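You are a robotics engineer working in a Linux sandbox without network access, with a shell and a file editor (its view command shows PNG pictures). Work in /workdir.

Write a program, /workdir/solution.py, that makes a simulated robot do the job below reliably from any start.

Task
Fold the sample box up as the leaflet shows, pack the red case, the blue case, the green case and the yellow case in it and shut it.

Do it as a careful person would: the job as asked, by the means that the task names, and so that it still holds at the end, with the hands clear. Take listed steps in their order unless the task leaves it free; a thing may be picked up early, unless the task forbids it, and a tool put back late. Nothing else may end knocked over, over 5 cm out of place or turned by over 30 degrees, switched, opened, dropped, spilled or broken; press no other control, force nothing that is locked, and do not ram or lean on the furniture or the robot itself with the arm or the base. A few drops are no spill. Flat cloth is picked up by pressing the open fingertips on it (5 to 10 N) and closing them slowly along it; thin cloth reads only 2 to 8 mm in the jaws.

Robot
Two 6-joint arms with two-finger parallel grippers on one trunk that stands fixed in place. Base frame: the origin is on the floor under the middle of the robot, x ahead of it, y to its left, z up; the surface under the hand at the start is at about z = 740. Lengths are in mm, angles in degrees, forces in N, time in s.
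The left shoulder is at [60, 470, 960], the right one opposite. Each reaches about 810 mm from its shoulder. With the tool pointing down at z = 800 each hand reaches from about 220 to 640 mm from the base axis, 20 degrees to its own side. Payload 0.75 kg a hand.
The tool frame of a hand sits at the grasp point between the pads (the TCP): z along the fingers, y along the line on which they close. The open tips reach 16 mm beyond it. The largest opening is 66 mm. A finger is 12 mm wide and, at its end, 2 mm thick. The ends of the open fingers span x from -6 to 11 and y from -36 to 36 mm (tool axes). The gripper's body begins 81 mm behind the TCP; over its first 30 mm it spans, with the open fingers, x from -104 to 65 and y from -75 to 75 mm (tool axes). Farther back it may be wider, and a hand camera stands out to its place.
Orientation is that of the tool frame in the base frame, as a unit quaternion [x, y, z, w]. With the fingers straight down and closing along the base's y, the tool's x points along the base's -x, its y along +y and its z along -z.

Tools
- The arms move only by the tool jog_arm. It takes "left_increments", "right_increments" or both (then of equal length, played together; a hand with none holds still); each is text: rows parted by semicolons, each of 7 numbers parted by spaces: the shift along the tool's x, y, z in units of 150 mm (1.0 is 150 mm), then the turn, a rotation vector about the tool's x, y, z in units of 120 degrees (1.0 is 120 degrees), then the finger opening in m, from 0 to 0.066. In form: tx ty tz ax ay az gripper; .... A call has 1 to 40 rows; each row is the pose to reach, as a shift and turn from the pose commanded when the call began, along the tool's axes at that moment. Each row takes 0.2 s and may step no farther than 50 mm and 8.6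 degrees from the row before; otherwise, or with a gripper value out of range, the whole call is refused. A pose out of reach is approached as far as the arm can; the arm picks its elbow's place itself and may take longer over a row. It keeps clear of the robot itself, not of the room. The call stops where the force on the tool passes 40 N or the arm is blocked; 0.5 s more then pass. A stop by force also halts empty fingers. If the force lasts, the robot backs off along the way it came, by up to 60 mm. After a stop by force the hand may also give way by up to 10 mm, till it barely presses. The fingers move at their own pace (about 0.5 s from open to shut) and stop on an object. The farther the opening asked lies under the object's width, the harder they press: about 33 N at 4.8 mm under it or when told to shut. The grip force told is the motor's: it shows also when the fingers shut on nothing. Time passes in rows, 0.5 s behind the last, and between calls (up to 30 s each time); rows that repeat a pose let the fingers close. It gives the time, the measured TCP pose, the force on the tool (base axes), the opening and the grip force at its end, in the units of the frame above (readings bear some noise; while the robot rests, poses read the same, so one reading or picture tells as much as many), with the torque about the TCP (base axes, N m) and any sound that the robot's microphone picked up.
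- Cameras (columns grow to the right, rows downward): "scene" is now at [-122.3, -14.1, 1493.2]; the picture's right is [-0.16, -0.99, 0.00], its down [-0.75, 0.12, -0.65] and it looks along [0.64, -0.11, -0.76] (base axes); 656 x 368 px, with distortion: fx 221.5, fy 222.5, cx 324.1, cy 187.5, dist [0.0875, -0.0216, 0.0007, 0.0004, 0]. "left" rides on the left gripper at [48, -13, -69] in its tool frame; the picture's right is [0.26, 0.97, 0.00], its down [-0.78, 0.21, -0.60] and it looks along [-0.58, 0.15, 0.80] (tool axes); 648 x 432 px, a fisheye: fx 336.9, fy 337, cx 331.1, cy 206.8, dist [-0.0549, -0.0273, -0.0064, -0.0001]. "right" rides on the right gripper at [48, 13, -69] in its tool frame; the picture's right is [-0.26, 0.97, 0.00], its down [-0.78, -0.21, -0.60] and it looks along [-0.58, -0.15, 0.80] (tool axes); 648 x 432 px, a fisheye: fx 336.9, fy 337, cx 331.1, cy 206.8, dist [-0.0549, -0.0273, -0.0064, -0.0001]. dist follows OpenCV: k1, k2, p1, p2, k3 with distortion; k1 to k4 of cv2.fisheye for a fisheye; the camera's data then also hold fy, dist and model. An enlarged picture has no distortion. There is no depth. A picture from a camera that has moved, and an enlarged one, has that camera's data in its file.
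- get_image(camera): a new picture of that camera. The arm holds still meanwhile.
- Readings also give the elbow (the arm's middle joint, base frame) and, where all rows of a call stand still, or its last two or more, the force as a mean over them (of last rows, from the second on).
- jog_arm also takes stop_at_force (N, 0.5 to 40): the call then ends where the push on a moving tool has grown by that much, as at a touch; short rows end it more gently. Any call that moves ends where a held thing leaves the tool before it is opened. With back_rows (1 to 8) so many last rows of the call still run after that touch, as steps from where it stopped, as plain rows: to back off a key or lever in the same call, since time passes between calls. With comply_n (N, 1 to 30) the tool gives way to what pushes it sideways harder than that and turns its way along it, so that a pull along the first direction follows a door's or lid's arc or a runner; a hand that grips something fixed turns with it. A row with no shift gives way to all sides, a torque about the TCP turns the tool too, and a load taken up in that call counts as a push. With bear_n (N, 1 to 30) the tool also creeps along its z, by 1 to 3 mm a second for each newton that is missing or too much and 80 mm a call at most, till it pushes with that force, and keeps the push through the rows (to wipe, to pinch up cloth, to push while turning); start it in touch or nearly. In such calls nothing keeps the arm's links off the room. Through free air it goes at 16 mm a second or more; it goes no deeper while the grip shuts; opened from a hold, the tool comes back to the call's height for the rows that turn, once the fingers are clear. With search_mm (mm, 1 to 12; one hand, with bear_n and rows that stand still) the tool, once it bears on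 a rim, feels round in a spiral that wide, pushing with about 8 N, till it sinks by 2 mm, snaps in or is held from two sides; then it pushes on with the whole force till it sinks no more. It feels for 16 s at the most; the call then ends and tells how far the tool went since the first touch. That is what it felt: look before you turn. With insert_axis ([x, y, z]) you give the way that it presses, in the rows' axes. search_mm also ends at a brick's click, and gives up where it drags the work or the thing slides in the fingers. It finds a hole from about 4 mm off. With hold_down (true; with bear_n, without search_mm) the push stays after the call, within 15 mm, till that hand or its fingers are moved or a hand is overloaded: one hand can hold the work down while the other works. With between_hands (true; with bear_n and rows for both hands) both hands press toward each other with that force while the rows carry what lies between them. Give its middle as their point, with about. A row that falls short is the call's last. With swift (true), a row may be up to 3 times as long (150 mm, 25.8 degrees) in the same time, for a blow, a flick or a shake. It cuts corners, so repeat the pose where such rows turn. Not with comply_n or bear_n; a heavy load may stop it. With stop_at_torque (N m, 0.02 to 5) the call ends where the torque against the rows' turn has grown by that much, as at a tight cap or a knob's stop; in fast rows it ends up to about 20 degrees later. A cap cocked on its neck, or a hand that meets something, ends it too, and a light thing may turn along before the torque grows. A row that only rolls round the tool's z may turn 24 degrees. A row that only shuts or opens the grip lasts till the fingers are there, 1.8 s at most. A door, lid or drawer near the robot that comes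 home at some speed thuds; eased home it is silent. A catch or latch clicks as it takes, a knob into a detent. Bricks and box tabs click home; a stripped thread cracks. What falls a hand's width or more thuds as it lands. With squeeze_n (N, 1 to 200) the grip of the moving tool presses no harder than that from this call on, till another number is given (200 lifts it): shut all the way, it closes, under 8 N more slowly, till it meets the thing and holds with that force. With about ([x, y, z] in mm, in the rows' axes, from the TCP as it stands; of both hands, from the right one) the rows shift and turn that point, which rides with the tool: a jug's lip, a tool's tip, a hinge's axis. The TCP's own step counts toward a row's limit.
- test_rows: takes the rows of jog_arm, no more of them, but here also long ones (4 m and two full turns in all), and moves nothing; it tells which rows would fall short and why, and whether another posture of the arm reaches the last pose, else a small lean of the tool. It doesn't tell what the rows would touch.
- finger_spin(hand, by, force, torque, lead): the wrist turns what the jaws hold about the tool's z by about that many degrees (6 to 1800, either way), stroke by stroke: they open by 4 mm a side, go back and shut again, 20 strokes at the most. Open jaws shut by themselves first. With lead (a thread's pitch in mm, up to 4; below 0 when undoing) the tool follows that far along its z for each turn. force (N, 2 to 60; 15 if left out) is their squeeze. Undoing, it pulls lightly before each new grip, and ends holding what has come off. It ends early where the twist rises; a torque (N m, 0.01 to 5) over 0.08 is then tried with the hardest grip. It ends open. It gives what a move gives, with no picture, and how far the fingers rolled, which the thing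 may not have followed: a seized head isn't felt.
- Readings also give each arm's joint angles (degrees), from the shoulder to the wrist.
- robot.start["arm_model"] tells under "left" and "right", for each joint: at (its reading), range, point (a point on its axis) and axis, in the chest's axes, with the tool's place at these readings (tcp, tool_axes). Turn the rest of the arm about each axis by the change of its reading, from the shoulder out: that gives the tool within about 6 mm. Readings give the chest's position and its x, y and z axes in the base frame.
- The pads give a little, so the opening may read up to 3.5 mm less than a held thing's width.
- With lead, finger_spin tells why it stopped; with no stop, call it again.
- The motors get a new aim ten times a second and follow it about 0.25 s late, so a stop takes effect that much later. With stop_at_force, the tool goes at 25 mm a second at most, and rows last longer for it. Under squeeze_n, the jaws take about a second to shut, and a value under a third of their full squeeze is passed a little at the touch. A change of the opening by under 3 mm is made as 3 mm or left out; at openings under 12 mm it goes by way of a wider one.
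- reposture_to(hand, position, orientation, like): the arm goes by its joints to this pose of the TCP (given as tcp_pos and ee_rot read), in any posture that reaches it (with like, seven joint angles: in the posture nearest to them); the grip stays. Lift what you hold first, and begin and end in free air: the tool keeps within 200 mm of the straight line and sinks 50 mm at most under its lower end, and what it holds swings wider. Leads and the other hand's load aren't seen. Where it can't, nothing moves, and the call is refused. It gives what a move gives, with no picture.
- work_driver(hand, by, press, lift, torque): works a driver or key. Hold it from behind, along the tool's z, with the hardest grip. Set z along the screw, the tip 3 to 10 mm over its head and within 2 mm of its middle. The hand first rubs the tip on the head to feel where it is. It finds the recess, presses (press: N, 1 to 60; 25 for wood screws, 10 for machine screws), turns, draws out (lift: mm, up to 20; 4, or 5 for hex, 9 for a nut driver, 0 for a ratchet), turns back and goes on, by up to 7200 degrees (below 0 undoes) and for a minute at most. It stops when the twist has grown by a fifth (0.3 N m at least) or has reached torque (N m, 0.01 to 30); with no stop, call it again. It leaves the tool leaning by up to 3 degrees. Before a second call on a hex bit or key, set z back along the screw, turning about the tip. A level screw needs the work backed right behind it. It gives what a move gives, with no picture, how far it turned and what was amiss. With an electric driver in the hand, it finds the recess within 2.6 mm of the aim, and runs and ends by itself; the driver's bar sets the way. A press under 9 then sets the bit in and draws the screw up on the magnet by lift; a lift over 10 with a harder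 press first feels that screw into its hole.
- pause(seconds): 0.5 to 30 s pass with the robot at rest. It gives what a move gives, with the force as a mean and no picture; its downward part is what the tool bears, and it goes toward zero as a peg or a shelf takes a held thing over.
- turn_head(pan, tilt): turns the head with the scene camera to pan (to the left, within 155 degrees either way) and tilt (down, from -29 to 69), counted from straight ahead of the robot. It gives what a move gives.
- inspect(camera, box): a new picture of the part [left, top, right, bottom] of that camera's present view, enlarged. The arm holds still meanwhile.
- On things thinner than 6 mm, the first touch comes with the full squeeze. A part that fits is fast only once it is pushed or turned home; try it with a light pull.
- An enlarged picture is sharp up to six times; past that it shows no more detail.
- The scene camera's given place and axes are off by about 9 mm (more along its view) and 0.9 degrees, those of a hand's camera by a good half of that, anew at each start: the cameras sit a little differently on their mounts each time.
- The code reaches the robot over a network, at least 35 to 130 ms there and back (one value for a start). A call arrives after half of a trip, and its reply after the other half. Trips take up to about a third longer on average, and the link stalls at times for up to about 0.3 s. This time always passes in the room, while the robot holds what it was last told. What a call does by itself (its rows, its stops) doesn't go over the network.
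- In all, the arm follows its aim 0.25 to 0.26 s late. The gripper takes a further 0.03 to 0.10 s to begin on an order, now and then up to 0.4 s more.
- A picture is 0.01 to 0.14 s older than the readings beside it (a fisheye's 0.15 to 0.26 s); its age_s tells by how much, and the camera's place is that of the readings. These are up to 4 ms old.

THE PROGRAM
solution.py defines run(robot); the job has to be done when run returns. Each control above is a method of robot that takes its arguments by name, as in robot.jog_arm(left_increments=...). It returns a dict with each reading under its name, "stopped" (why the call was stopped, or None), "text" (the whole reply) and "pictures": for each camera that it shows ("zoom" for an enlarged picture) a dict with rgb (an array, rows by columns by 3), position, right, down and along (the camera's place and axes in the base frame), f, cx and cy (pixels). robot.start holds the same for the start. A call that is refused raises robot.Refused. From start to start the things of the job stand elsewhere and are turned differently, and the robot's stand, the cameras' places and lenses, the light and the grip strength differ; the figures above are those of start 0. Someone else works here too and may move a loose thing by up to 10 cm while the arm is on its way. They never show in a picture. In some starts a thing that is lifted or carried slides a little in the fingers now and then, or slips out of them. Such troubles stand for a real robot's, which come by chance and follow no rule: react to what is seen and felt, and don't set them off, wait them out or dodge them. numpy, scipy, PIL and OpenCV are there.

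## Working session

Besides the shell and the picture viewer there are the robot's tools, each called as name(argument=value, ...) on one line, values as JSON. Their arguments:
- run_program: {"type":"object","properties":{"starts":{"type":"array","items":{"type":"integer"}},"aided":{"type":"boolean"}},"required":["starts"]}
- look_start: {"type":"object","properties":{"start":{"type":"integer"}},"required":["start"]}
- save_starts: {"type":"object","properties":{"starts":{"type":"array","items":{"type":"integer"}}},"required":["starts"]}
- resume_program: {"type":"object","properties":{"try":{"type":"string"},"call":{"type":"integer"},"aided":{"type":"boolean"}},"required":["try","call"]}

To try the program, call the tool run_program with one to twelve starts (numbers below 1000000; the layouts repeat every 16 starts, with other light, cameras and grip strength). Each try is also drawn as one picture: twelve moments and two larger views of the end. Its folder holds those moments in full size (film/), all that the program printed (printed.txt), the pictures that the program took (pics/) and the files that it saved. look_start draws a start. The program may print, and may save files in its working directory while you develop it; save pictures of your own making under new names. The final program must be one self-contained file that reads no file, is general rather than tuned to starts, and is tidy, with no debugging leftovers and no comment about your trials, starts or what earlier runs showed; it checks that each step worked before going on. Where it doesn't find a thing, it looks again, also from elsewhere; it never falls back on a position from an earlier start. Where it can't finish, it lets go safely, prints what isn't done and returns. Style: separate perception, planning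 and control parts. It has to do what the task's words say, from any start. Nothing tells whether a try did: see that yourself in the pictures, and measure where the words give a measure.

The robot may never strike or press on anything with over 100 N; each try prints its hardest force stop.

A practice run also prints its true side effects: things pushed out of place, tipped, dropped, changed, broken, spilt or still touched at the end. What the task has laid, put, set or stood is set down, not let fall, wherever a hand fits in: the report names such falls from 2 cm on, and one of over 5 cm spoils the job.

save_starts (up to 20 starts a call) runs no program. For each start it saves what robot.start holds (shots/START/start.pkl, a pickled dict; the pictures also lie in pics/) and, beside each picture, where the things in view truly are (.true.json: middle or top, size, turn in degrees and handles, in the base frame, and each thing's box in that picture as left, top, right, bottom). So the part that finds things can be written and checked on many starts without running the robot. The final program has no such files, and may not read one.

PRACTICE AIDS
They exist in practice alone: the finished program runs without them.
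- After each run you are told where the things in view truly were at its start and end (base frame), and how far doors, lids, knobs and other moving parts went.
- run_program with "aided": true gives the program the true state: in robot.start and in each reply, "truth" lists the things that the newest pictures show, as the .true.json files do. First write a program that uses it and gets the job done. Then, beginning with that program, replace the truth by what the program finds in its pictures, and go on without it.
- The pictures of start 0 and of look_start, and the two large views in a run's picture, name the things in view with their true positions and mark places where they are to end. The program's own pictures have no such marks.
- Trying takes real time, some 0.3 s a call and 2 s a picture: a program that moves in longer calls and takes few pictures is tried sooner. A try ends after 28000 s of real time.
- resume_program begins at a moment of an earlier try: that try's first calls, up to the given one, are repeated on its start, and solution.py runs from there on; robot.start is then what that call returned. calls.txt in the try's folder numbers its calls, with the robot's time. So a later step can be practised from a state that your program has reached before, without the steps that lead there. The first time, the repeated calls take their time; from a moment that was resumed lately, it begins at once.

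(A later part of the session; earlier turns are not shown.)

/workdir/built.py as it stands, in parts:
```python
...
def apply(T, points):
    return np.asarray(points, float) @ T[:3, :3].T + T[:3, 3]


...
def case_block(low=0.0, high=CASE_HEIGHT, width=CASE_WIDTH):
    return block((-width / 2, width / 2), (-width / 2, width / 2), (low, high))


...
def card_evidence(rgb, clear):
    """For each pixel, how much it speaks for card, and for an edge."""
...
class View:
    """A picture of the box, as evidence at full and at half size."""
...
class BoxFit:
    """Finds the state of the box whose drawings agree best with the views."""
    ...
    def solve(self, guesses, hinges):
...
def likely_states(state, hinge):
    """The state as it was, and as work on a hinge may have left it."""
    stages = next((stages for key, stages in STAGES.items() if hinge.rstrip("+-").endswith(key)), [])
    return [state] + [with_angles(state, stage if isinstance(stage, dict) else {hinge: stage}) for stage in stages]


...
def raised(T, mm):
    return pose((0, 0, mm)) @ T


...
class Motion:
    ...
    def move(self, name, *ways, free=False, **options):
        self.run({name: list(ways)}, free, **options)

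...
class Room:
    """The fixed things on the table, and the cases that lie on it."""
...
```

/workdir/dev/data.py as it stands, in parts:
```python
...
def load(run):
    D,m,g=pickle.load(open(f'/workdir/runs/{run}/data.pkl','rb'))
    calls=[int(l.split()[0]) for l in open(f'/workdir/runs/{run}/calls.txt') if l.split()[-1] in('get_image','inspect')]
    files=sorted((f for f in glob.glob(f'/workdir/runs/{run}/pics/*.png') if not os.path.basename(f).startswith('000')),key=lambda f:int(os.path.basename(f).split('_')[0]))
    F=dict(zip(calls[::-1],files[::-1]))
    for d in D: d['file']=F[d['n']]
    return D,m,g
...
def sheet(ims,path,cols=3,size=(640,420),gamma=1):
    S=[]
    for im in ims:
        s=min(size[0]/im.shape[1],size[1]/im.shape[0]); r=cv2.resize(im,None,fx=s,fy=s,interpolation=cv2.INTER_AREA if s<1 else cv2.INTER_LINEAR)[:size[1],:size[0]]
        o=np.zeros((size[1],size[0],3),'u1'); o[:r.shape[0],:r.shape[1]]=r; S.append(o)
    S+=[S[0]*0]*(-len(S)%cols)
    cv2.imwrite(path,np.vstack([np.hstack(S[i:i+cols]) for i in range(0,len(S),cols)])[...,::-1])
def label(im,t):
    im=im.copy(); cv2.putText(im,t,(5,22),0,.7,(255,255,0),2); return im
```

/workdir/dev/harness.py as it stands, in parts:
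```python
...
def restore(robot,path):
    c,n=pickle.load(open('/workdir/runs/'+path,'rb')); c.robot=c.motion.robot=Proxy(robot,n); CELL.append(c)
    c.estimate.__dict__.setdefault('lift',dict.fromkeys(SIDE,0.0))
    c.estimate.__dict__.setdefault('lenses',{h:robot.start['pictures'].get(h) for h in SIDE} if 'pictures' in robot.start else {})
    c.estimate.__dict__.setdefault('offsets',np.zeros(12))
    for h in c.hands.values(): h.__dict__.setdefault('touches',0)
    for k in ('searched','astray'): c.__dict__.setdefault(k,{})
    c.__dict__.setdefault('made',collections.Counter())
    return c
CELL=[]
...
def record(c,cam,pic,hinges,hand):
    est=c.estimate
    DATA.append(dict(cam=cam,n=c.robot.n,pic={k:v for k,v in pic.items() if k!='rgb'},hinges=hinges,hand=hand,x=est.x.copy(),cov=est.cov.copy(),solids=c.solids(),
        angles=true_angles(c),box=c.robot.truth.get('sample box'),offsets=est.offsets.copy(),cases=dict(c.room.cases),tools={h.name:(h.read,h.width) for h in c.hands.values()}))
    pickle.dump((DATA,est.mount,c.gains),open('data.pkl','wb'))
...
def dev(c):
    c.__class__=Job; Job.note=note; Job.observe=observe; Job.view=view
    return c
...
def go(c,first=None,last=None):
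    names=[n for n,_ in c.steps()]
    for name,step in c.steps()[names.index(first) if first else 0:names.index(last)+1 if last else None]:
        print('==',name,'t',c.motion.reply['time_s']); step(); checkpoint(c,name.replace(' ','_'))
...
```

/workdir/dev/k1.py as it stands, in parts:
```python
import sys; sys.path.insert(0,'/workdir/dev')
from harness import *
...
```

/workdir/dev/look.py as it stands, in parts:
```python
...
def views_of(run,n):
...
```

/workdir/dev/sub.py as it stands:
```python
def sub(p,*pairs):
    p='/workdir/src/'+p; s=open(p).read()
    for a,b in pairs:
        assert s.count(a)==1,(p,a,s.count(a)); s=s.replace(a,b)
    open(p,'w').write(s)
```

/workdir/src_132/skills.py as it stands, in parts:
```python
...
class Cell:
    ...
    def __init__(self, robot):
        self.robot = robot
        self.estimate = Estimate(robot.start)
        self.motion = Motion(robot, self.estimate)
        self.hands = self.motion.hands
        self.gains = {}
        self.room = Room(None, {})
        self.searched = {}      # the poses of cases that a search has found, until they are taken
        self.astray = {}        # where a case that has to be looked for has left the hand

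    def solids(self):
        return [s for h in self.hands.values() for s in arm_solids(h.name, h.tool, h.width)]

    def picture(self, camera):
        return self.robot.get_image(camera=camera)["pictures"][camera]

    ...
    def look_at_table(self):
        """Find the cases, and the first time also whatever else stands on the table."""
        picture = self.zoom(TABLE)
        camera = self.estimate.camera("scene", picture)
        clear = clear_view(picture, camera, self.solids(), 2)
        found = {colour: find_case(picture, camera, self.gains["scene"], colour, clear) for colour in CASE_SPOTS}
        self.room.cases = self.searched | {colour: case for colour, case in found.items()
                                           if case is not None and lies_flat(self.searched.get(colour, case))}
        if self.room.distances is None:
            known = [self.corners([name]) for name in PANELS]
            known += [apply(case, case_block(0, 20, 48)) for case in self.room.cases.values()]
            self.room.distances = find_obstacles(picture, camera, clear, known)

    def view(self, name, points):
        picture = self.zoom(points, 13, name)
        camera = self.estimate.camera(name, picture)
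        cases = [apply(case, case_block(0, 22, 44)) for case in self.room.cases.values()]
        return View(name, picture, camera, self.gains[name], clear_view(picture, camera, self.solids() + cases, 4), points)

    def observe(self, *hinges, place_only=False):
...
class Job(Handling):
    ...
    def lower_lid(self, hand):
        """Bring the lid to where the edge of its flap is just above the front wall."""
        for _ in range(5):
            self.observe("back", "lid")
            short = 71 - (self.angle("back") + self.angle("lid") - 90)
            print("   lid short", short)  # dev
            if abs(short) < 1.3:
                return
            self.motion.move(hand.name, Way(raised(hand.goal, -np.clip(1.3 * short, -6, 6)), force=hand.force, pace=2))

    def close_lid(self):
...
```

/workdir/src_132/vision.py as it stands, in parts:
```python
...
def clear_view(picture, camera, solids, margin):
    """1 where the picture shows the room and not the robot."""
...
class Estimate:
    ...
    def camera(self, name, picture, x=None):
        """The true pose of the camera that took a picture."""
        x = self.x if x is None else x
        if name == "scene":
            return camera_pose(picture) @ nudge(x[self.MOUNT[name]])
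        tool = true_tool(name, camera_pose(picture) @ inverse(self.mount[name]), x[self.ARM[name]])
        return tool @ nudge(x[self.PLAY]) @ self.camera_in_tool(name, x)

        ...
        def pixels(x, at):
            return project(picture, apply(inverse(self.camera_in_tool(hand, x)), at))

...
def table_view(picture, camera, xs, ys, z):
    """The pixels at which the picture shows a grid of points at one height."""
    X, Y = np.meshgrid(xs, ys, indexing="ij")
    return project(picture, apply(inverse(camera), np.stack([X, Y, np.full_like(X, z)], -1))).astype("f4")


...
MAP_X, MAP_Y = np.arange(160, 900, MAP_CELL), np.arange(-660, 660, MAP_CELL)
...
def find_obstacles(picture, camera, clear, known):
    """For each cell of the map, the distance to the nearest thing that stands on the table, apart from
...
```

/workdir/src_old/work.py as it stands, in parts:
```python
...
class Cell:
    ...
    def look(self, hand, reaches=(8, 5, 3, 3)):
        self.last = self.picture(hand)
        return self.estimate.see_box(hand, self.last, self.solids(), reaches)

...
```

View /workdir/look.png

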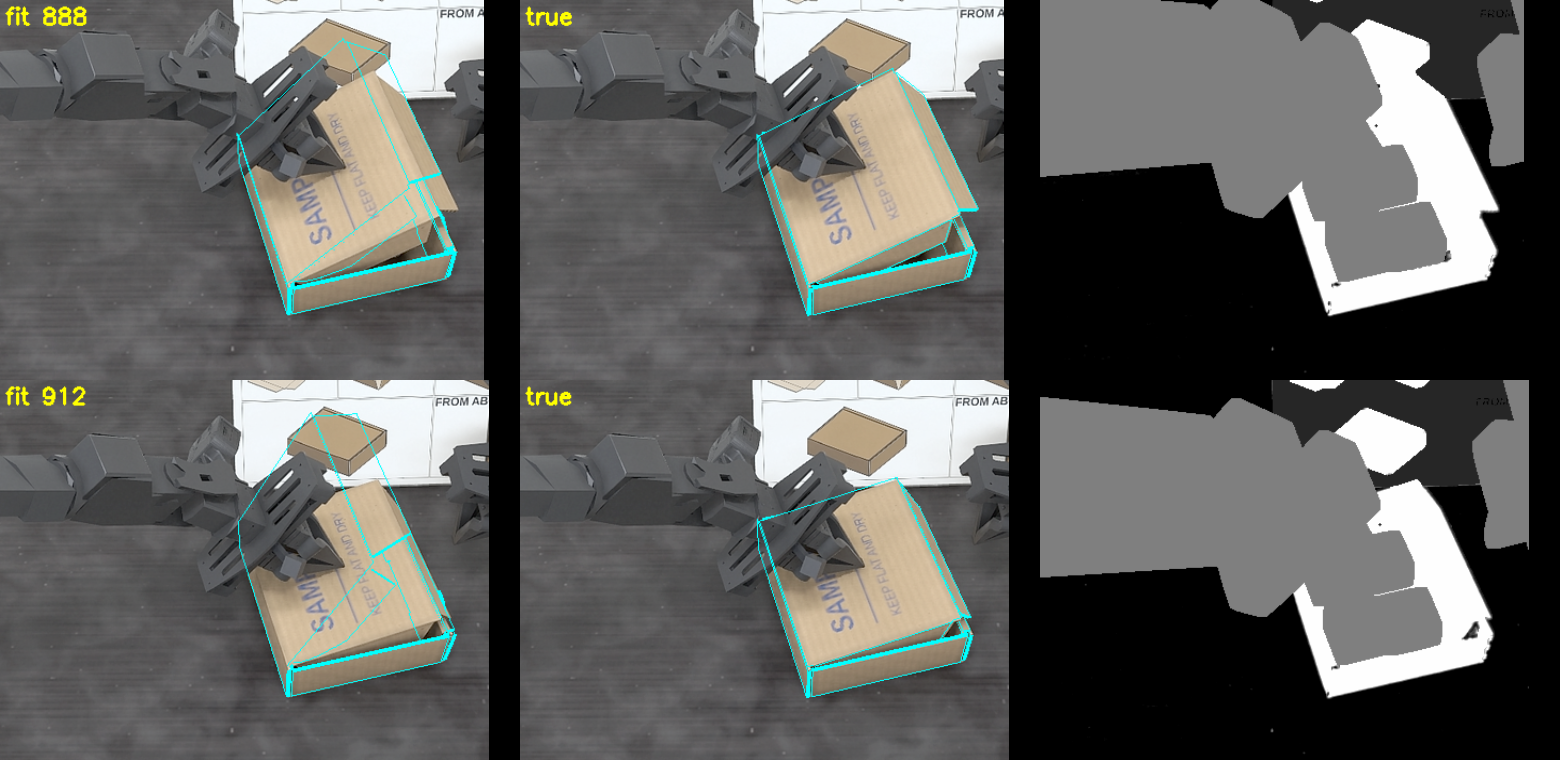

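```bash
cd /workdir; for f in runs/132_start*/out.txt runs/124_start*/out.txt runs/117_start*/out.txt; do echo -n "$f: "; grep "tuck tip" $f | head -8 | sed 's/[][]/ /g' | awk '{printf "z%s/o%s/F%s  ", $6,$10,$14}'; echo; done; grep -n "^def \|^class " src/vision.py src/geom.py; sed -n '/^def clear_view/,/^def /p;/^def sample/,/^def /p;/^def project/,/^def /p;/^def rays/,/^def /p;/^def find_obstacles/,/^def /p;/^def find_blank/,/^def /p' src/vision.py src/geom.py
```

```text
runs/132_start72/out.txt: z76.8/o3.2/F6.1  z72.4/o2.8/F5.1  z67.2/o1.6/F3.1  z63./o1.4/F4.2  
runs/132_start73/out.txt: z74.9/o3.2/F6.3  z68./o0.3/F2.6  z62.6/o-1.1/F2.6  
runs/132_start74/out.txt: z71.7/o2.7/F4.4  z65.8/o0.9/F3.1  z64.9/o4./F5.4  z58.7/o1.7/F3.4  
runs/132_start75/out.txt: z72.1/o1.8/F5.  z69.5/o3.3/F7.7  z66.6/o4.4/F7.4  z61.5/o3.3/F7.5  z56.1/o1.8/F5.7  
runs/132_start76/out.txt: z77.3/o3.3/F7.5  z71.9/o1.9/F6.3  z65.1/o-0.9/F3.4  
runs/132_start77/out.txt: z72.4/o3.9/F4.6  z69.6/o5.2/F6.4  z61.2/o0.8/F2.7  
runs/132_start79/out.txt: z52.3/o5.1/F7.  z51./o7.9/F8.9  z49.7/o10.6/F10.1  z49.6/o14.5/F10.6  z48./o16.9/F13.9  z47.2/o20.1/F17.  z47.3/o24.1/F17.1  z47.3/o28.2/F18.1  
runs/132_start94/out.txt: z74.8/o1.8/F6.5  z71.3/o2.3/F5.8  z70.5/o5.4/F7.9  z65.3/o4.3/F6.4  
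runs/124_start64/out.txt: z73.1/o1.9/F6.1  z72.6/o5.4/F6.9  z63.5/o0.3/F3.5  z57.2/o-2./F3.9  
runs/124_start65/out.txt: z76.4/o5.3/F5.2  z70.7/o3.6/F4.3  z65.4/o2.3/F2.5  z61.8/o2.7/F2.5  
runs/124_start66/out.txt: z73./o1.5/F5.2  z67.8/o0.4/F4.  z64.4/o1./F4.8  z61.9/o2.4/F8.1  
runs/124_start67/out.txt: z73./o2.8/F4.8  z72.4/o6.1/F7.5  z71.1/o8.8/F10.4  z62.8/o4.6/F6.7  z57.2/o2.9/F6.2  
runs/124_start68/out.txt: z75./o3.5/F4.8  z71.5/o4.1/F4.5  z63.4/o-0.1/F3.6  
runs/124_start69/out.txt: z74.5/o5.6/F4.6  z69.7/o4.8/F2.7  z63.1/o2.2/F3.7  z60.2/o3.4/F3.7  
runs/124_start70/out.txt: z73./o3.1/F4.2  z67.5/o1.5/F3.1  z63.5/o1.6/F4.3  z62.8/o4.9/F7.7  
runs/124_start71/out.txt: z74.7/o3.2/F4.8  z70.9/o3.4/F5.9  z66.4/o2.9/F5.1  z63.1/o3.6/F5.  
runs/117_start58/out.txt: z76.3/o3.2/F5.6  z72.6/o3.6/F6.3  z65.5/o0.5/F3.2  
runs/117_start60/out.txt: z77.7/o4.2/F5.9  z75./o5.6/F4.4  z66.6/o1.1/F3.2  z60.6/o-0.8/F3.7  
runs/117_start61/out.txt: z65./o-1.4/F3.6  z64.2/o1.8/F1.9  z59.5/o1.2/F4.  
runs/117_start63/out.txt: z73.7/o5.1/F5.1  z66.8/o2.2/F3.1  z64.8/o4.1/F5.4  z62.6/o6./F6.1  
runs/117_start78/out.txt: z74.7/o3.7/F5.3  z71.6/o4.6/F5.5  z62.8/o-0.1/F3.7  
src/vision.py:10:def camera_pose(picture):
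src/vision.py:15:def tool_reading(reply, hand):
src/vision.py:19:def project(picture, points):
src/vision.py:39:def sample(image, pixels, order=1):
src/vision.py:43:def brownness(rgb):
src/vision.py:52:def finger_solids(opening):
src/vision.py:61:def hand_body_solids(hand):
src/vision.py:66:def arm_solids(hand, tool, opening):
src/vision.py:75:def blot_out(mask, picture, solid):
src/vision.py:86:def clear_view(picture, camera, solids, margin):
src/vision.py:101:def falling_edges(image, clear, pixels, normals, reach, level):
src/vision.py:115:def finger_outline(opening):
src/vision.py:130:def first_hits(poses, eye, rays):
src/vision.py:146:class Estimate:
src/vision.py:320:def table_view(picture, camera, xs, ys, z):
src/vision.py:326:def find_blank(picture, camera, solids):
src/vision.py:359:def colour_gains(picture, camera, box):
src/vision.py:369:def colour_mask(rgb, colour):
src/vision.py:374:def find_case(picture, camera, gains, colour, clear, near=None):
src/vision.py:403:class CaseView:
src/vision.py:439:def fit_case(views, near):
src/vision.py:469:def find_obstacles(picture, camera, clear, known):
src/geom.py:21:class Failed(Exception):
src/geom.py:25:def vec(*values):
src/geom.py:29:def unit(v):
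src/geom.py:34:def sin(deg):
src/geom.py:38:def cos(deg):
src/geom.py:42:def heading(v):
src/geom.py:46:def wrap(deg, period=360.0):
src/geom.py:50:def pose(p=(0.0, 0.0, 0.0), R=None):
src/geom.py:58:def inverse(T):
src/geom.py:62:def apply(T, points):
src/geom.py:66:def turn(rotation_vector):
src/geom.py:70:def turn_of(R):
src/geom.py:74:def rx(deg):
src/geom.py:79:def ry(deg):
src/geom.py:84:def rz(deg):
src/geom.py:89:def nudge(x):
src/geom.py:94:def nudge_of(T):
src/geom.py:98:def on_table(x, y, yaw):
src/geom.py:102:def block(x, y, z):
src/geom.py:106:def blend(A, B, f):
src/geom.py:111:def gap_between(A, B):
def project(picture, points):
    """Pixels of points that are given in the camera's frame."""
    x, y, z = points[..., 0], points[..., 1], points[..., 2]
    k = picture.get("dist")
    if picture.get("model") == "fisheye":
        r = np.hypot(x, y) + 1e-9
        angle = np.arctan2(r, z)
        t = np.minimum(angle, 1.3) ** 2
        scale = angle * (1 + t * (k[0] + t * (k[1] + t * (k[2] + t * k[3])))) / r
        a, b = x * scale, y * scale
    else:
        a, b = x / np.maximum(z, 1.0), y / np.maximum(z, 1.0)
        if picture.get("model") == "radial":
            t = np.minimum(a * a + b * b, 3.2)
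            g = 1 + t * (k[0] + t * (k[1] + t * k[4]))
            a, b = (a * g + 2 * k[2] * a * b + k[3] * (t + 2 * a * a),
                    b * g + k[2] * (t + 2 * b * b) + 2 * k[3] * a * b)
    return np.stack([a * picture["f"] + picture["cx"], b * picture.get("fy", picture["f"]) + picture["cy"]], -1)


def sample(image, pixels, order=1):
def sample(image, pixels, order=1):
    return map_coordinates(image, [pixels[..., 1], pixels[..., 0]], order=order)


def brownness(rgb):
def clear_view(picture, camera, solids, margin):
    """1 where the picture shows the room and not the robot."""
    height, width = picture["rgb"].shape[:2]
    mask = np.ones((height, width), np.uint8)
    if picture.get("model") == "fisheye":
        rows, columns = np.mgrid[:height, :width]
        mask[np.hypot(columns - picture["cx"], rows - picture["cy"]) > 0.93 * picture["f"]] = 0
    plate = [block((-200, PLATE_X), (y, y + 150), (PLATE_Z - 62, PLATE_Z)) for y in range(-600, 600, 150)]
    for solid in solids + plate:
        solid = apply(inverse(camera), solid)
        if np.linalg.norm(solid, axis=1).max() > 55:          # not the camera's own housing
            blot_out(mask, picture, solid)
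    return cv2.erode(mask, np.ones((2 * margin + 1,) * 2, np.uint8), borderValue=0)


def falling_edges(image, clear, pixels, normals, reach, level):
def find_blank(picture, camera, solids):
    """The place and turn of the flat blank in a picture of the table."""
    cell, half = 4.0, 85
    xs, ys = np.arange(-240, 1100, cell), np.arange(-760, 760, cell)
    pixels = table_view(picture, camera, xs, ys, TABLE_Z + CARD)
    rgb = cv2.remap(picture["rgb"], pixels, None, cv2.INTER_LINEAR).astype("f4")
    seen = cv2.remap(clear_view(picture, camera, solids, 2), pixels, None, cv2.INTER_NEAREST) > 0
    r, g, b = rgb[..., 0], rgb[..., 1], rgb[..., 2]
    card = (r > 55) & (r - b > 0.24 * r) & (g > 0.62 * r) & (g < 0.92 * r) & (b > 0.3 * r)
    evidence = (np.where(card, 1, -1) * seen).astype("f4")
    best = (-np.inf,)
    for yaw in np.arange(-180, 180, 3.0):
        shape = np.zeros((2 * half + 1,) * 2, np.uint8)
        for _, _, _, outline in PANELS.values():
            corners = outline @ rz(yaw)[:2, :2].T / cell + half
            cv2.fillPoly(shape, [np.round(corners[:, ::-1] * 16).astype(np.int32)], 1, shift=4)
        template = 2 * shape.astype("f4") - cv2.dilate(shape, np.ones((9, 9), np.uint8))
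        scores = cv2.matchTemplate(evidence, template, cv2.TM_CCORR)
        i, j = np.unravel_index(scores.argmax(), scores.shape)
        if scores[i, j] > best[0]:
            best = (scores[i, j], xs[i + half], ys[j + half], yaw)
    return vec(*best[1:])


CARD_COLOUR = vec(200, 166, 120)
COLOURED_DEPTH = 7.0        # a case's coloured lid reaches this far down
CASE_HUES = {                # hues, and the least saturation at each
    "red": ((-16, 14), (0.36, 0.42)), "blue": ((195, 240), (0.3, 0.3)), "green": ((105, 165), (0.26, 0.26)),
    "yellow": ((37, 52, 68), (0.65, 0.26, 0.26))}
MAP_CELL = 4.0
MAP_X, MAP_Y = np.arange(160, 900, MAP_CELL), np.arange(-660, 660, MAP_CELL)


def colour_gains(picture, camera, box):
def find_obstacles(picture, camera, clear, known):
    """For each cell of the map, the distance to the nearest thing that stands on the table, apart from
    the known ones, which are given as convex solids."""
    clear = clear.copy()
    for solid in known:
        blot_out(clear, picture, apply(inverse(camera), solid))
    clear = cv2.erode(clear, np.ones((7, 7), np.uint8))
    pixels = table_view(picture, camera, MAP_X, MAP_Y, TABLE_Z)
    light = cv2.remap(picture["rgb"].max(2) * clear, pixels, None, cv2.INTER_NEAREST)
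    things = (light > 1.9 * np.percentile(light[light > 0], 35)).astype(np.uint8)
    things = cv2.morphologyEx(things, cv2.MORPH_OPEN, np.ones((3, 3), np.uint8))
    things = cv2.morphologyEx(things, cv2.MORPH_CLOSE, np.ones((9, 9), np.uint8))
    return MAP_CELL * (cv2.distanceTransform(1 - things, cv2.DIST_L2, 5) - cv2.distanceTransform(things, cv2.DIST_L2, 5))
import collections
import contextlib
import functools
import itertools
import re

import cv2
import numpy as np
from scipy.ndimage import map_coordinates
from scipy.spatial import cKDTree
from scipy.spatial.transform import Rotation

# ======================================================================================
# Geometry (mm, degrees; a pose is a 4 x 4 matrix)
# ======================================================================================

TABLE_Z = 740.0
UP = np.array([0.0, 0.0, 1.0])


class Failed(Exception):
    """A step of the job could not be done."""


def vec(*values):
```

```bash
cd /workdir; cat >> src/vision.py <<'EOF'


def find_drawings(picture, camera, card, distances):
    """The patches on the things that stand on the table where the picture seems to show card, such as
    the leaflet's drawings: as outlines on the table that cover the same pixels."""
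    card = cv2.remap(card.astype(np.uint8), table_view(picture, camera, MAP_X, MAP_Y, TABLE_Z), None, cv2.INTER_NEAREST)
    outlines, _ = cv2.findContours(card * (distances < 0), cv2.RETR_EXTERNAL, cv2.CHAIN_APPROX_SIMPLE)
    return [np.c_[MAP_X[cells[:, 0, 1]], MAP_Y[cells[:, 0, 0]], np.full(len(cells), TABLE_Z)]
            for cells in outlines if cv2.contourArea(cells) > 20]
EOF
cat > /tmp/e.py <<'EOF'
import sys; sys.path.insert(0,'/workdir/dev')
from sub import sub
sub('skills.py',
("""            self.room.distances = find_obstacles(picture, camera, clear, known)
""","""            self.room.distances = find_obstacles(picture, camera, clear, known)
            card = card_evidence(picture["rgb"] * self.gains["scene"], clear)[..., 0] > 0
            self.drawings = find_drawings(picture, camera, card, self.room.distances)
"""),
("""        cases = [apply(case, case_block(0, 22, 44)) for case in self.room.cases.values()]
        return View(name, picture, camera, self.gains[name], clear_view(picture, camera, self.solids() + cases, 4), points)
""","""        hiding = self.solids() + [apply(case, case_block(0, 22, 44)) for case in self.room.cases.values()]
        hiding += self.drawings if name == "scene" else []
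        return View(name, picture, camera, self.gains[name], clear_view(picture, camera, hiding, 4), points)
"""),
("""        self.room = Room(None, {})
""","""        self.room = Room(None, {})
        self.drawings = []
"""),
('''        """Bring the lid to where the edge of its flap is just above the front wall."""
        for _ in range(5):
''','''        """Bring the lid to where the edge of its flap is just above the front wall: a few mm down at the most."""
        start, lowered = hand.goal, 0.0
        for _ in range(4):
'''),
("""            if abs(short) < 1.3:
                return
            self.motion.move(hand.name, Way(raised(hand.goal, -np.clip(1.3 * short, -6, 6)), force=hand.force, pace=2))
""","""            before, lowered = lowered, np.clip(lowered + 1.3 * short, 0, 7)
            if abs(short) < 1.3 or lowered == before:
                return
            self.motion.move(hand.name, Way(raised(start, -lowered), force=hand.force, pace=2))
"""))
s=open('/workdir/dev/harness.py').read()
s=s.replace("    c.__dict__.setdefault('made',collections.Counter())\n","    c.__dict__.setdefault('made',collections.Counter()); c.__dict__.setdefault('drawings',[])\n")
s=s.replace("solids=c.solids(),\n","solids=c.solids()+(c.drawings if cam=='scene' else []),\n")
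open('/workdir/dev/harness.py','w').write(s)
EOF
python3 /tmp/e.py
for f in runs/132_start*/out.txt runs/124_start*/out.txt runs/117_start*/out.txt; do echo -n "$f: "; grep "lid short" $f | head -5 | awk '{printf "%s ", $3}'; echo; done
cat > /tmp/t.py <<'EOF'
import sys; sys.path.insert(0,'/workdir/dev')
from data import *
ims=[]
for run in ('132_start79','132_start72','132_start73','124_start65','124_start64','132_start94'):
    c,n=pickle.load(open(f'/workdir/runs/{run}/cp_survey.pkl','rb'))
    calls=[int(l.split()[0]) for l in open(f'/workdir/runs/{run}/calls.txt') if l.split()[-1] in('get_image','inspect')]
    files=sorted((f for f in glob.glob(f'/workdir/runs/{run}/pics/*.png') if not os.path.basename(f).startswith('000')),key=lambda f:int(os.path.basename(f).split('_')[0]))
    F=dict(zip(calls[::-1],files[::-1])); f=F[n-2]; j=json.load(open(f[:-3]+'json'))
    p=dict(j,rgb=cv2.imread(f)[...,::-1].copy())
    for k in ('position','right','down','along'): p[k]=np.array(p[k])
    cam=c.estimate.camera('scene',p); clear=clear_view(p,cam,c.solids(),2)
    card=card_evidence(p['rgb']*c.gains['scene'],clear)[...,0]>0
    dr=find_drawings(p,cam,card,c.room.distances)
    m=clear_view(p,cam,dr,1); im=p['rgb'].copy(); im[m==0]=im[m==0]//2+np.array([0,0,120],'u1'); ims.append(label(im,'%s %d'%(run,len(dr))))
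sheet(ims,'/workdir/look.png',2,(760,380))
EOF
python3 /tmp/t.py
```

```text
runs/132_start72/out.txt: 2.68 0.88 
runs/132_start73/out.txt: 4.16 -0.04 
runs/132_start74/out.txt: 3.68 2.6 0.8 
runs/132_start75/out.txt: 3.56 1.72 0.04 
runs/132_start76/out.txt: 2.36 1.12 
runs/132_start77/out.txt: 5.32 2.04 0.0 
runs/132_start79/out.txt: 26.64 30.16 35.89 39.61 41.98 
runs/132_start94/out.txt: 3.12 1.12 
runs/124_start64/out.txt: 2.6 1.92 0.2 
runs/124_start65/out.txt: 4.89 1.28 
runs/124_start66/out.txt: 3.0 1.32 0.4 
runs/124_start67/out.txt: 3.56 1.72 -1.0 
runs/124_start68/out.txt: 4.32 0.96 
runs/124_start69/out.txt: 3.4 2.92 -0.08 
runs/124_start70/out.txt: 3.24 2.28 1.08 
runs/124_start71/out.txt: 4.32 1.28 
runs/117_start58/out.txt: 3.12 1.2 
runs/117_start60/out.txt: 2.8 1.16 
runs/117_start61/out.txt: 4.16 2.64 1.48 0.12 
runs/117_start63/out.txt: 2.76 1.96 1.8 0.04 
runs/117_start78/out.txt: 3.08 1.64 0.76 
```

View /workdir/look.png

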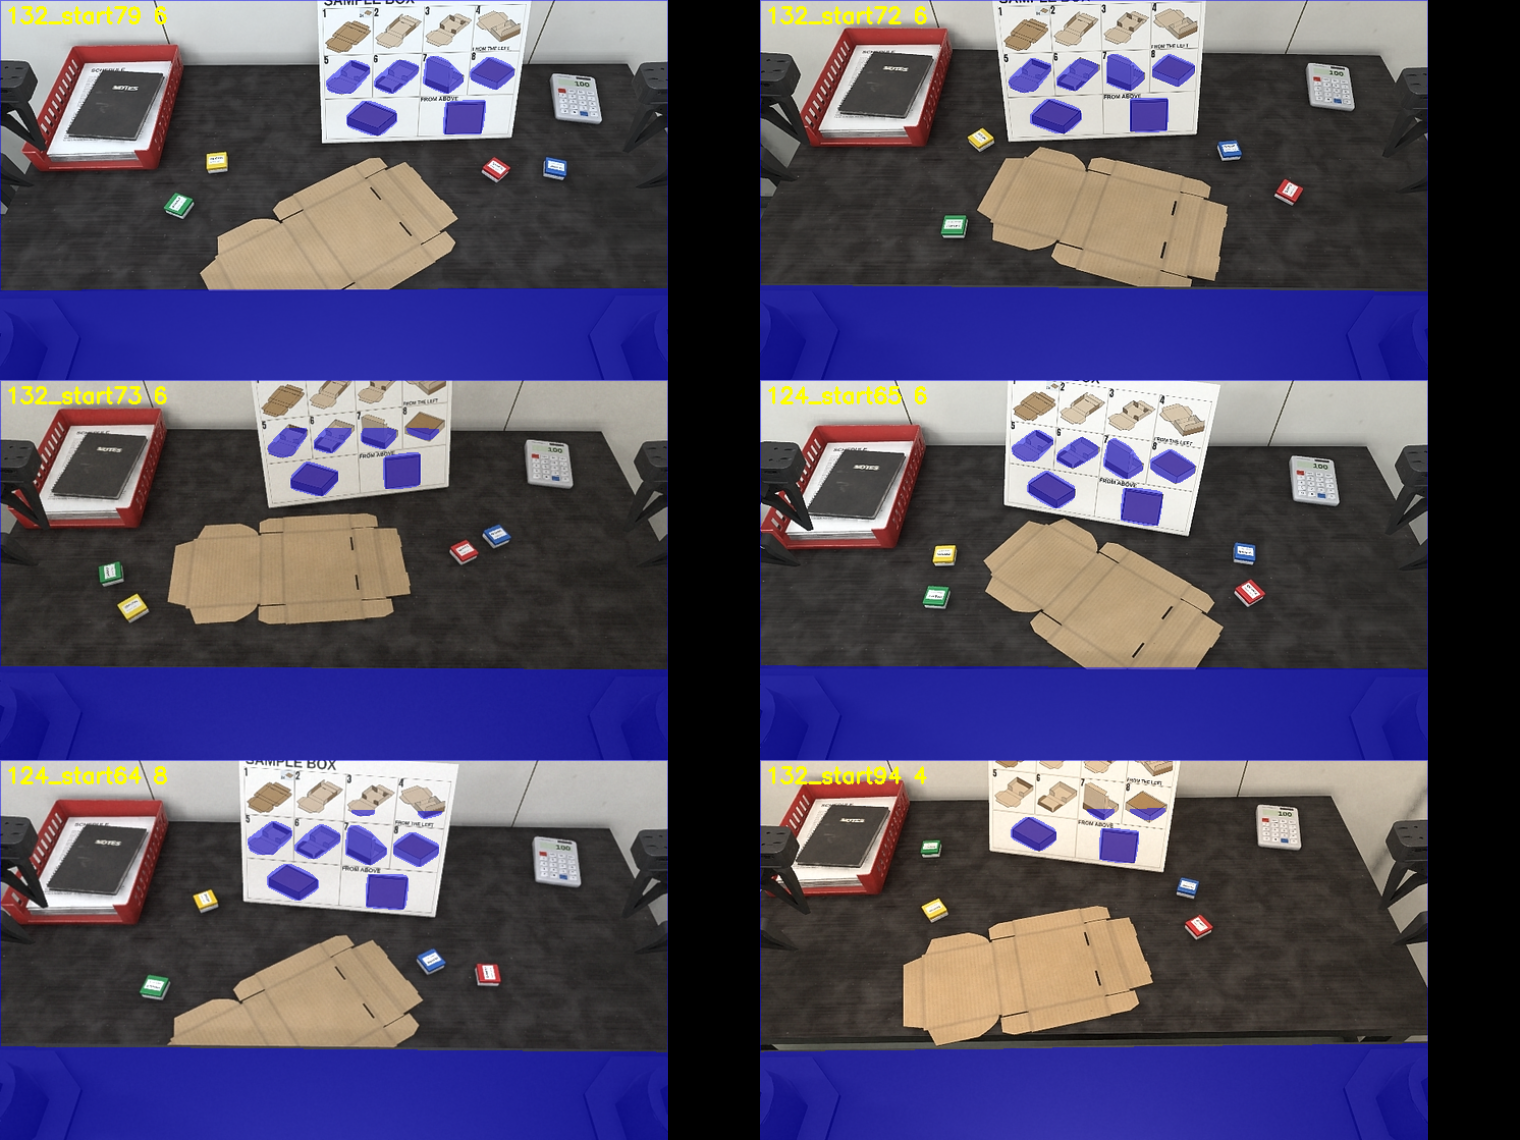

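```bash
cd /workdir; sed -i 's/np.clip(lowered + 1.3 \* short, 0, 7)/np.clip(lowered + 1.3 * short, 0, 9)/' src/skills.py
cat > dev/drawn.py <<'EOF'
from data import *
def drawings_of(run):
    c,n=pickle.load(open(f'/workdir/runs/{run}/cp_survey.pkl','rb'))
    calls=[int(l.split()[0]) for l in open(f'/workdir/runs/{run}/calls.txt') if l.split()[-1] in('get_image','inspect')]
    files=sorted((f for f in glob.glob(f'/workdir/runs/{run}/pics/*.png') if not os.path.basename(f).startswith('000')),key=lambda f:int(os.path.basename(f).split('_')[0]))
    F=dict(zip(calls[::-1],files[::-1])); f=F[n-2]; j=json.load(open(f[:-3]+'json'))
    p=dict(j,rgb=cv2.imread(f)[...,::-1].copy())
    for k in ('position','right','down','along'): p[k]=np.array(p[k])
    cam=c.estimate.camera('scene',p); clear=clear_view(p,cam,c.solids(),2)
    return find_drawings(p,cam,card_evidence(p['rgb']*c.gains['scene'],clear)[...,0]>0,c.room.distances)
EOF
cd dev; python3 -c "
from drawn import *
dr=drawings_of('132_start79'); pickle.dump(dr,open('/workdir/dev/dr79.pkl','wb'))
import look
D,m,g=load('132_start79')
for d in D:
    if d['cam']=='scene': d['solids']=d['solids']+dr
for n in (872,888,894,900,906,912,946,964,1000,1076):
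    vs=look.views_of('132_start79',n); st=vs[0][2]; d=vs[0][1]
    fit=BoxFit([v[0] for v in vs],st); s=fit.solve(likely_states(st,d['hinges'][0]),d['hinges'])
    print(n,s[:3],{k:(round(a),round(d['angles'][k])) for k,a in zip(HINGES,s[FOLDS]) if k in('back','lid','flap')})
"
cd ..; cat > solution.py <<'EOF'
import sys; sys.path.insert(0,'/workdir/dev')
from harness import *
@guarded
def run(robot):
    c=dev(restore(robot,'132_start79/cp_872.pkl')); c.drawings=pickle.load(open('/workdir/dev/dr79.pkl','rb'))
    go(c,'lid','lid')
EOF
python3 dev/sum.py 132; python3 dev/slides.py 132 | wc -l
```

```text
872 [419.5 -72.3  14.9] {'back': (39, 40), 'lid': (1, 0), 'flap': (62, 67)}
888 [420.2 -75.3  14.6] {'back': (90, 91), 'lid': (68, 66), 'flap': (66, 67)}
894 [419.2 -75.3  15.2] {'back': (91, 91), 'lid': (68, 68), 'flap': (66, 67)}
900 [419.4 -76.4  14.6] {'back': (90, 91), 'lid': (74, 72), 'flap': (65, 67)}
906 [419.9 -76.4  15.2] {'back': (89, 91), 'lid': (79, 76), 'flap': (62, 67)}
912 [419.8 -76.4  14.6] {'back': (90, 91), 'lid': (82, 80), 'flap': (65, 66)}
946 [422.4 -83.2  14.5] {'back': (55, 80), 'lid': (46, 54), 'flap': (49, 22)}
964 [421.7 -75.6  13.9] {'back': (89, 85), 'lid': (68, 74), 'flap': (37, 22)}
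1000 [420.9 -44.7   8.1] {'back': (58, 85), 'lid': (46, 56), 'flap': (34, 11)}
1076 [442.  -94.8   4.2] {'back': (53, 87), 'lid': (46, 88), 'flap': (31, -9)}
132_start72 side+ c F | side- s c F | be+ s gg s F | be- s F | fe+ F | fe- F | front c cr R * | red gr | blue gb! gb | green gg | yellow gy | checking the cases | wing- s c F | wing+ c F | flap c F | checking the cases again | lid F F
     sync 907 [361. -52.  -4.] err [-0.7  0.2 -0.3]  back:88/87 lid:95/95 inner:86/90 flap:84/85
132_start73 side+ s s c F | side- s c F | be+ s F | be- F | fe+ F | fe- F | front c cr R rock rock * | red gr! gr | blue gb | green gg | yellow gy | checking the cases | wing- c c F | wing+ c F | flap c F | checking the cases again | lid F F
     sync 906 [364. -13.  -5.] err [-0.2 -0.1  0.2]  back:88/87 lid:94/94 flap:65/85
132_start74 side+ c F | side- s c F | be+ s F | be- F | fe+ F | fe- F | front gb c gr cr R rock rock * | red gr | blue gb | green gg | yellow gy | checking the cases | wing- s c c F | wing+ s c F | flap c F | checking the cases again | lid F F
     sync 934 [396. -40.   1.] err [ 1.  -0.1  0. ]  top:100/89 front:97/89 lid:94/93 be-:81/89 back:89/87 flap:57/87 be+:81/89
132_start75 side+ s c F | side- gy s c F | be+ s F | be- F | fe+ F | fe- F | front c cr R rock * | red gr | blue gb | green gg | yellow gy | checking the cases | wing- s c F | wing+ s c F | flap c F | checking the cases again | lid F F
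     sync 925 [362. -95.   8.] err [ 0.3 -0.5 -0.1]  lid:96/95 top:99/90 back:87/87 flap:64/85 wing-:98/92
132_start76 side+ s s c STOP STOP c F | side- s c F | be+ gg s F | be- F | fe+ F | fe- F | front c cr R rock rock * | red gr | blue gb | green gg | yellow gy | checking the cases | wing- c c F | wing+ c c F | flap c F | checking the cases again | lid F F
     sync 993 [373. -17.   2.] err [-0.  -1.   0.3]  fe-:99/90 top:98/88 lid:95/95 back:88/87 flap:75/85
132_start77 side+ s c c F | side- s c F | be+ s F | be- F | fe+ F | fe- F | front c cr R rock rock * | red gr | blue gb | green gg | yellow gy | checking the cases | wing- s c c F | wing+ c F | flap c F | checking the cases again | lid F F
     sync 923 [397. -20.  -7.] err [ 0.6 -1.5  0.2]  lid:91/92 back:91/87 flap:71/87 top:96/88 front:97/89 inner:95/91 fe+:99/90 be-:94/89
132_start79 side+ c F | side- c F | be+ F | be- s F | fe+ s s s F | fe- F | front c gr cr R * | red gr | blue gb | green gg | yellow gy | checking the cases | wing- s c F | wing+ c c F | flap c F | checking the cases again | lid F F F F F STOP(a pose was out of reach) F STOP(a pose was out of reach)
     sync 1219 [ 473. -191.   14.] err [ 4.8 -4.   0.4]  lid:47/58 back:60/83 inner:75/92 flap:5/-25 be-:107/89 geom.Failed: the lid is not shut
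132_start94 side+ c F | side- c c F | be+ F | be- F | fe+ s s F | fe- F | front c cr R rock rock R rock rock * | red gr | blue gb | green gg gg | yellow gy | checking the cases | wing- s c s F | wing+ c F | flap c F | checking the cases again | lid F F
     sync 914 [381. -25.  -1.] err [-0.  -2.7  0.5]  back:89/87 lid:94/94 wing-:89/96 flap:68/86 front:94/89
31
```

resume_program(try="132_start79", call=872, aided=true)

```text
start 79: the program ran to its end; ended at 1461 s after 47 calls; force stops 0; side effects: none; picture: runs/133_start79/film.png
truly, at the start (base frame, mm): sample box middle [353.0, -50.0, 741.0], turned 32.0 degrees; red case middle [488.0, -337.0, 749.0], turned -137.0 degrees; sample box inside top [352.0, -49.0, 743.0], turned 32.0 degrees; blue case middle [491.0, -461.0, 749.0], turned 74.0 degrees; green case middle [399.0, 306.0, 749.0], turned -23.0 degrees; yellow case middle [511.0, 247.0, 749.0], turned -82.0 degrees; sample box right lid wing middle [339.0, 171.0, 741.0], turned to 0.0 degrees (shut 90.0, open 0.0); sample box lid middle [252.0, 114.0, 741.0], turned to 0.0 degrees (shut 90.0, open 0.0); sample box right back ear middle [398.0, 93.0, 741.0], turned to 0.0 degrees (shut 90.0, open 0.0); sample box left front ear middle [309.0, -197.0, 741.0], turned to -0.0 degrees (shut 90.0, open 0.0); sample box back wall middle [301.0, 34.0, 741.0], turned to -0.0 degrees (shut 90.0, open 0.0); sample box inner wall middle [432.0, -178.0, 741.0], turned to 0.0 degrees (shut 90.0, open 0.0); sample box wall top middle [419.0, -157.0, 741.0], turned to -0.0 degrees (shut 90.0, open 0.0); sample box front wall middle [405.0, -135.0, 741.0], turned to -0.0 degrees (shut 90.0, open 0.0); sample box lid flap middle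 [205.0, 190.0, 741.0], turned to 0.0 degrees (shut 90.0, open 0.0); sample box left side middle [256.0, -110.0, 741.0], turned to 0.0 degrees (shut 90.0, open 0.0)
truly, at the end (base frame, mm): sample box middle [421.0, -74.0, 741.0], turned 14.0 degrees; red case middle [460.0, -84.0, 752.0], turned -165.0 degrees; sample box inside top [420.0, -72.0, 743.0], turned 14.0 degrees; blue case middle [389.0, -105.0, 752.0], turned 105.0 degrees; green case middle [449.0, -34.0, 752.0], turned -76.0 degrees; yellow case middle [378.0, -55.0, 752.0], turned -75.0 degrees; sample box left front ear middle [378.0, -161.0, 764.0], turned to 89.6 degrees (shut 90.0, open 0.0); sample box wall top middle [439.0, -145.0, 787.0], turned to 88.4 degrees (shut 90.0, open 0.0); sample box front wall middle [440.0, -148.0, 764.0], turned to 89.3 degrees (shut 90.0, open 0.0); sample box inner wall middle [438.0, -141.0, 765.0], turned to 90.7 degrees (shut 90.0, open 0.0); sample box lid flap middle [437.0, -137.0, 764.0], turned to 85.2 degrees (shut 90.0, open 0.0); sample box left side middle [332.0, -97.0, 764.0], turned to 89.5 degrees (shut 90.0, open 0.0); sample box left lid wing middle [337.0, -90.0, 767.0], turned to 96.0 degrees (shut 90.0, open 0.0); notebook middle [666.0, 490.0, 774.0], turned -95.0 degrees; sample box right front ear middle [500.0, -129.0, 764.0], turned to 89.6 degrees (shut 90.0, open 0.0); sample box lid middle [419.0, -67.0, 784.0], turned to 94.4 degrees (shut 90.0, open 0.0)
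truly, parts that move: sample box right lid wing turns from 90 (shut) to 0 (open) degrees: 0 at the start, 0 to 172 on the way, 101.5 at the end; sample box lid turns from 90 (shut) to 0 (open) degrees: 0 at the start, -0.8 to 94.4 on the way, 94.4 at the end; sample box right back ear turns from 90 (shut) to 0 (open) degrees: 0 at the start, -16.4 to 155 on the way, 89.4 at the end; sample box left front ear turns from 90 (shut) to 0 (open) degrees: -0 at the start, -27.2 to 140.7 on the way, 89.6 at the end; sample box back wall turns from 90 (shut) to 0 (open) degrees: -0 at the start, -0.2 to 90.6 on the way, 87.4 at the end; sample box inner wall turns from 90 (shut) to 0 (open) degrees: 0 at the start, 0 to 112.4 on the way, 90.7 at the end; sample box wall top turns from 90 (shut) to 0 (open) degrees: -0 at the start, -0 to 97.7 on the way, 88.4 at the end; sample box front wall turns from 90 (shut) to 0 (open) degrees: -0 at the start, -0.2 to 90.6 on the way, 89.3 at the end
```

```bash
cd /workdir; cut -c1-150 runs/133_start79/out.txt; grep -B8 "STOP" runs/132_start76/out.txt | cut -c1-150
```

```text
== lid t 1394.2
   r press tip [-6.9 -2.9 47. ] off [-2.8 -2.9 -0.5] F [ 3.6  1.1 17.5] w 0.0 25.5  
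   l fold tip [-68.2  -5.5  89.7] off [ 4.3 -5.5 -2.9] F [4.3 1.1 1. ] w 0.0 25.6  
   r off tip [39.5 -1.6 54.9] off [-1.  -1.6  1.2] F [ 0.5 -0.1 -0.7] w 0.0 25.9  
   l low tip [-77.5  -5.2  79.4] off [ 2.1 -5.2 -1.8] F [3.5 1.3 1.8] w 0.0 25.7  
sync 895 [420. -75.  15.] err [ 0.8 -0.5  0.2]  lid:67/65 back:90/91
   lid short 4.32
sync 901 [420. -75.  15.] err [ 0.8 -0.5  0.3]  lid:70/68 back:90/91
   lid short 1.08
   r brace tip [-12.4  -2.2  52.1] off [ 0.1 -2.2 -1.7] F [ 3.4 -2.  -1.1] w 0.0 25.7  
   l tuck tip [-77.9  -5.2  73.5] off [-1.3 -5.1  2. ] F [1.6 0.7 4.3] w 0.0 25.9  
   l tuck tip [-76.1  -4.9  65.4] off [ 0.4 -4.8 -2.1] F [ 2.4 -0.1  3.2] w 0.0 25.6  
   l tuck tip [-75.8  -4.6  60.8] off [ 0.7 -4.5 -2.7] F [2.3 1.  3.8] w 0.0 25.8  
   r leave tip [28.1  0.8 68.2] off [2.6 0.8 0.4] F [-1.1  2.2 -1.1] w 0.0 25.4  
   l press tip [-80.4  -4.5  43.5] off [ 0.6 -4.5 -4.1] F [2.5 1.  2.8] w 0.0 25.6  
   l leave tip [-67.2  -2.9 107.3] off [ 1.8 -2.9 -0.3] F [-2.7 -1.1 -1.6] w 0.0 25.7  
sync 919 [419. -74.  15.] err [0.  1.  0.7]  flap:90/85 top:106/88 lid:93/94 inner:82/91 back:90/87
CHECKPOINT lid call 919
CHECKPOINT end call 919
   r leave tip [18.5 -1.7 14.3] off [ 0.4 -1.7 -1.3] F [-2.6 -2.6  1.9] w 66.0 0.1  
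sync 117 [397. -72.  -5.] err [ 1.3 -0.8  0. ]  side+:4/5
   r touch tip [19.4 -2.2  1.2] off [ 0.2 -2.2 -0.3] F [-3.1 -1.8  7.1] w 65.8 0.0  
   r draw tip [13.1 -2.   1. ] off [ 3.9 -2.  -0.5] F [6.2 2.  5.4] w 66.0 0.0  
   r draw tip [11.6 -2.5  0.9] off [ 2.4 -2.5 -0.6] F [7.5 2.1 7.6] w 66.0 0.0  
   r draw tip [10.8 -2.4  1.2] off [ 1.6 -2.4 -0.3] F [9.1 2.9 8. ] w 66.0 0.0  
   r draw tip [ 9.2 -2.7  1. ] off [-0.  -2.7 -0.5] F [8.6 0.6 8.7] w 66.0 0.0  
   r press tip [12.5 -2.7  0.9] off [ 0.3 -2.7 -0.6] F [ 1.   0.5 22.6] w 66.0 0.0  
   STOP stopped in row 17 (right hand): the force on the tool passed its limit at 40 N (the readings are from after the stop); the commanded pose is n
--
   r draw tip [16.4 -2.2  0.6] off [ 7.2 -2.2 -0.9] F [6.9 3.7 8.3] w 66.0 0.0  
   r draw tip [14.2 -2.6  0.7] off [ 4.9 -2.6 -0.7] F [7.5 2.7 8. ] w 66.0 0.1  
   r draw tip [13.1 -2.9  0.7] off [ 3.9 -2.9 -0.7] F [8.4 1.5 8.4] w 66.0 0.3  
   r draw tip [12.1 -2.7  0.9] off [ 2.9 -2.7 -0.5] F [ 7.6 -0.5 10.4] w 66.0 0.2  
   r draw tip [11.  -2.7  1. ] off [ 1.8 -2.7 -0.4] F [ 6.4 -0.7 10.2] w 66.0 0.0  
   r draw tip [10.2 -2.6  0.9] off [ 1.  -2.6 -0.5] F [6.7 0.1 9.9] w 66.0 0.5  
   r draw tip [ 9.8 -2.8  0.8] off [ 0.6 -2.8 -0.6] F [ 9.9  1.9 11.1] w 66.0 0.0  
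   r press tip [12.9 -2.6  0.5] off [ 0.6 -2.6 -1. ] F [ 1.1 -0.6 26.5] w 65.3 0.0  
   STOP stopped in row 12 (right hand): the force on the tool passed its limit at 40 N (the readings are from after the stop); the commanded pose is n
```

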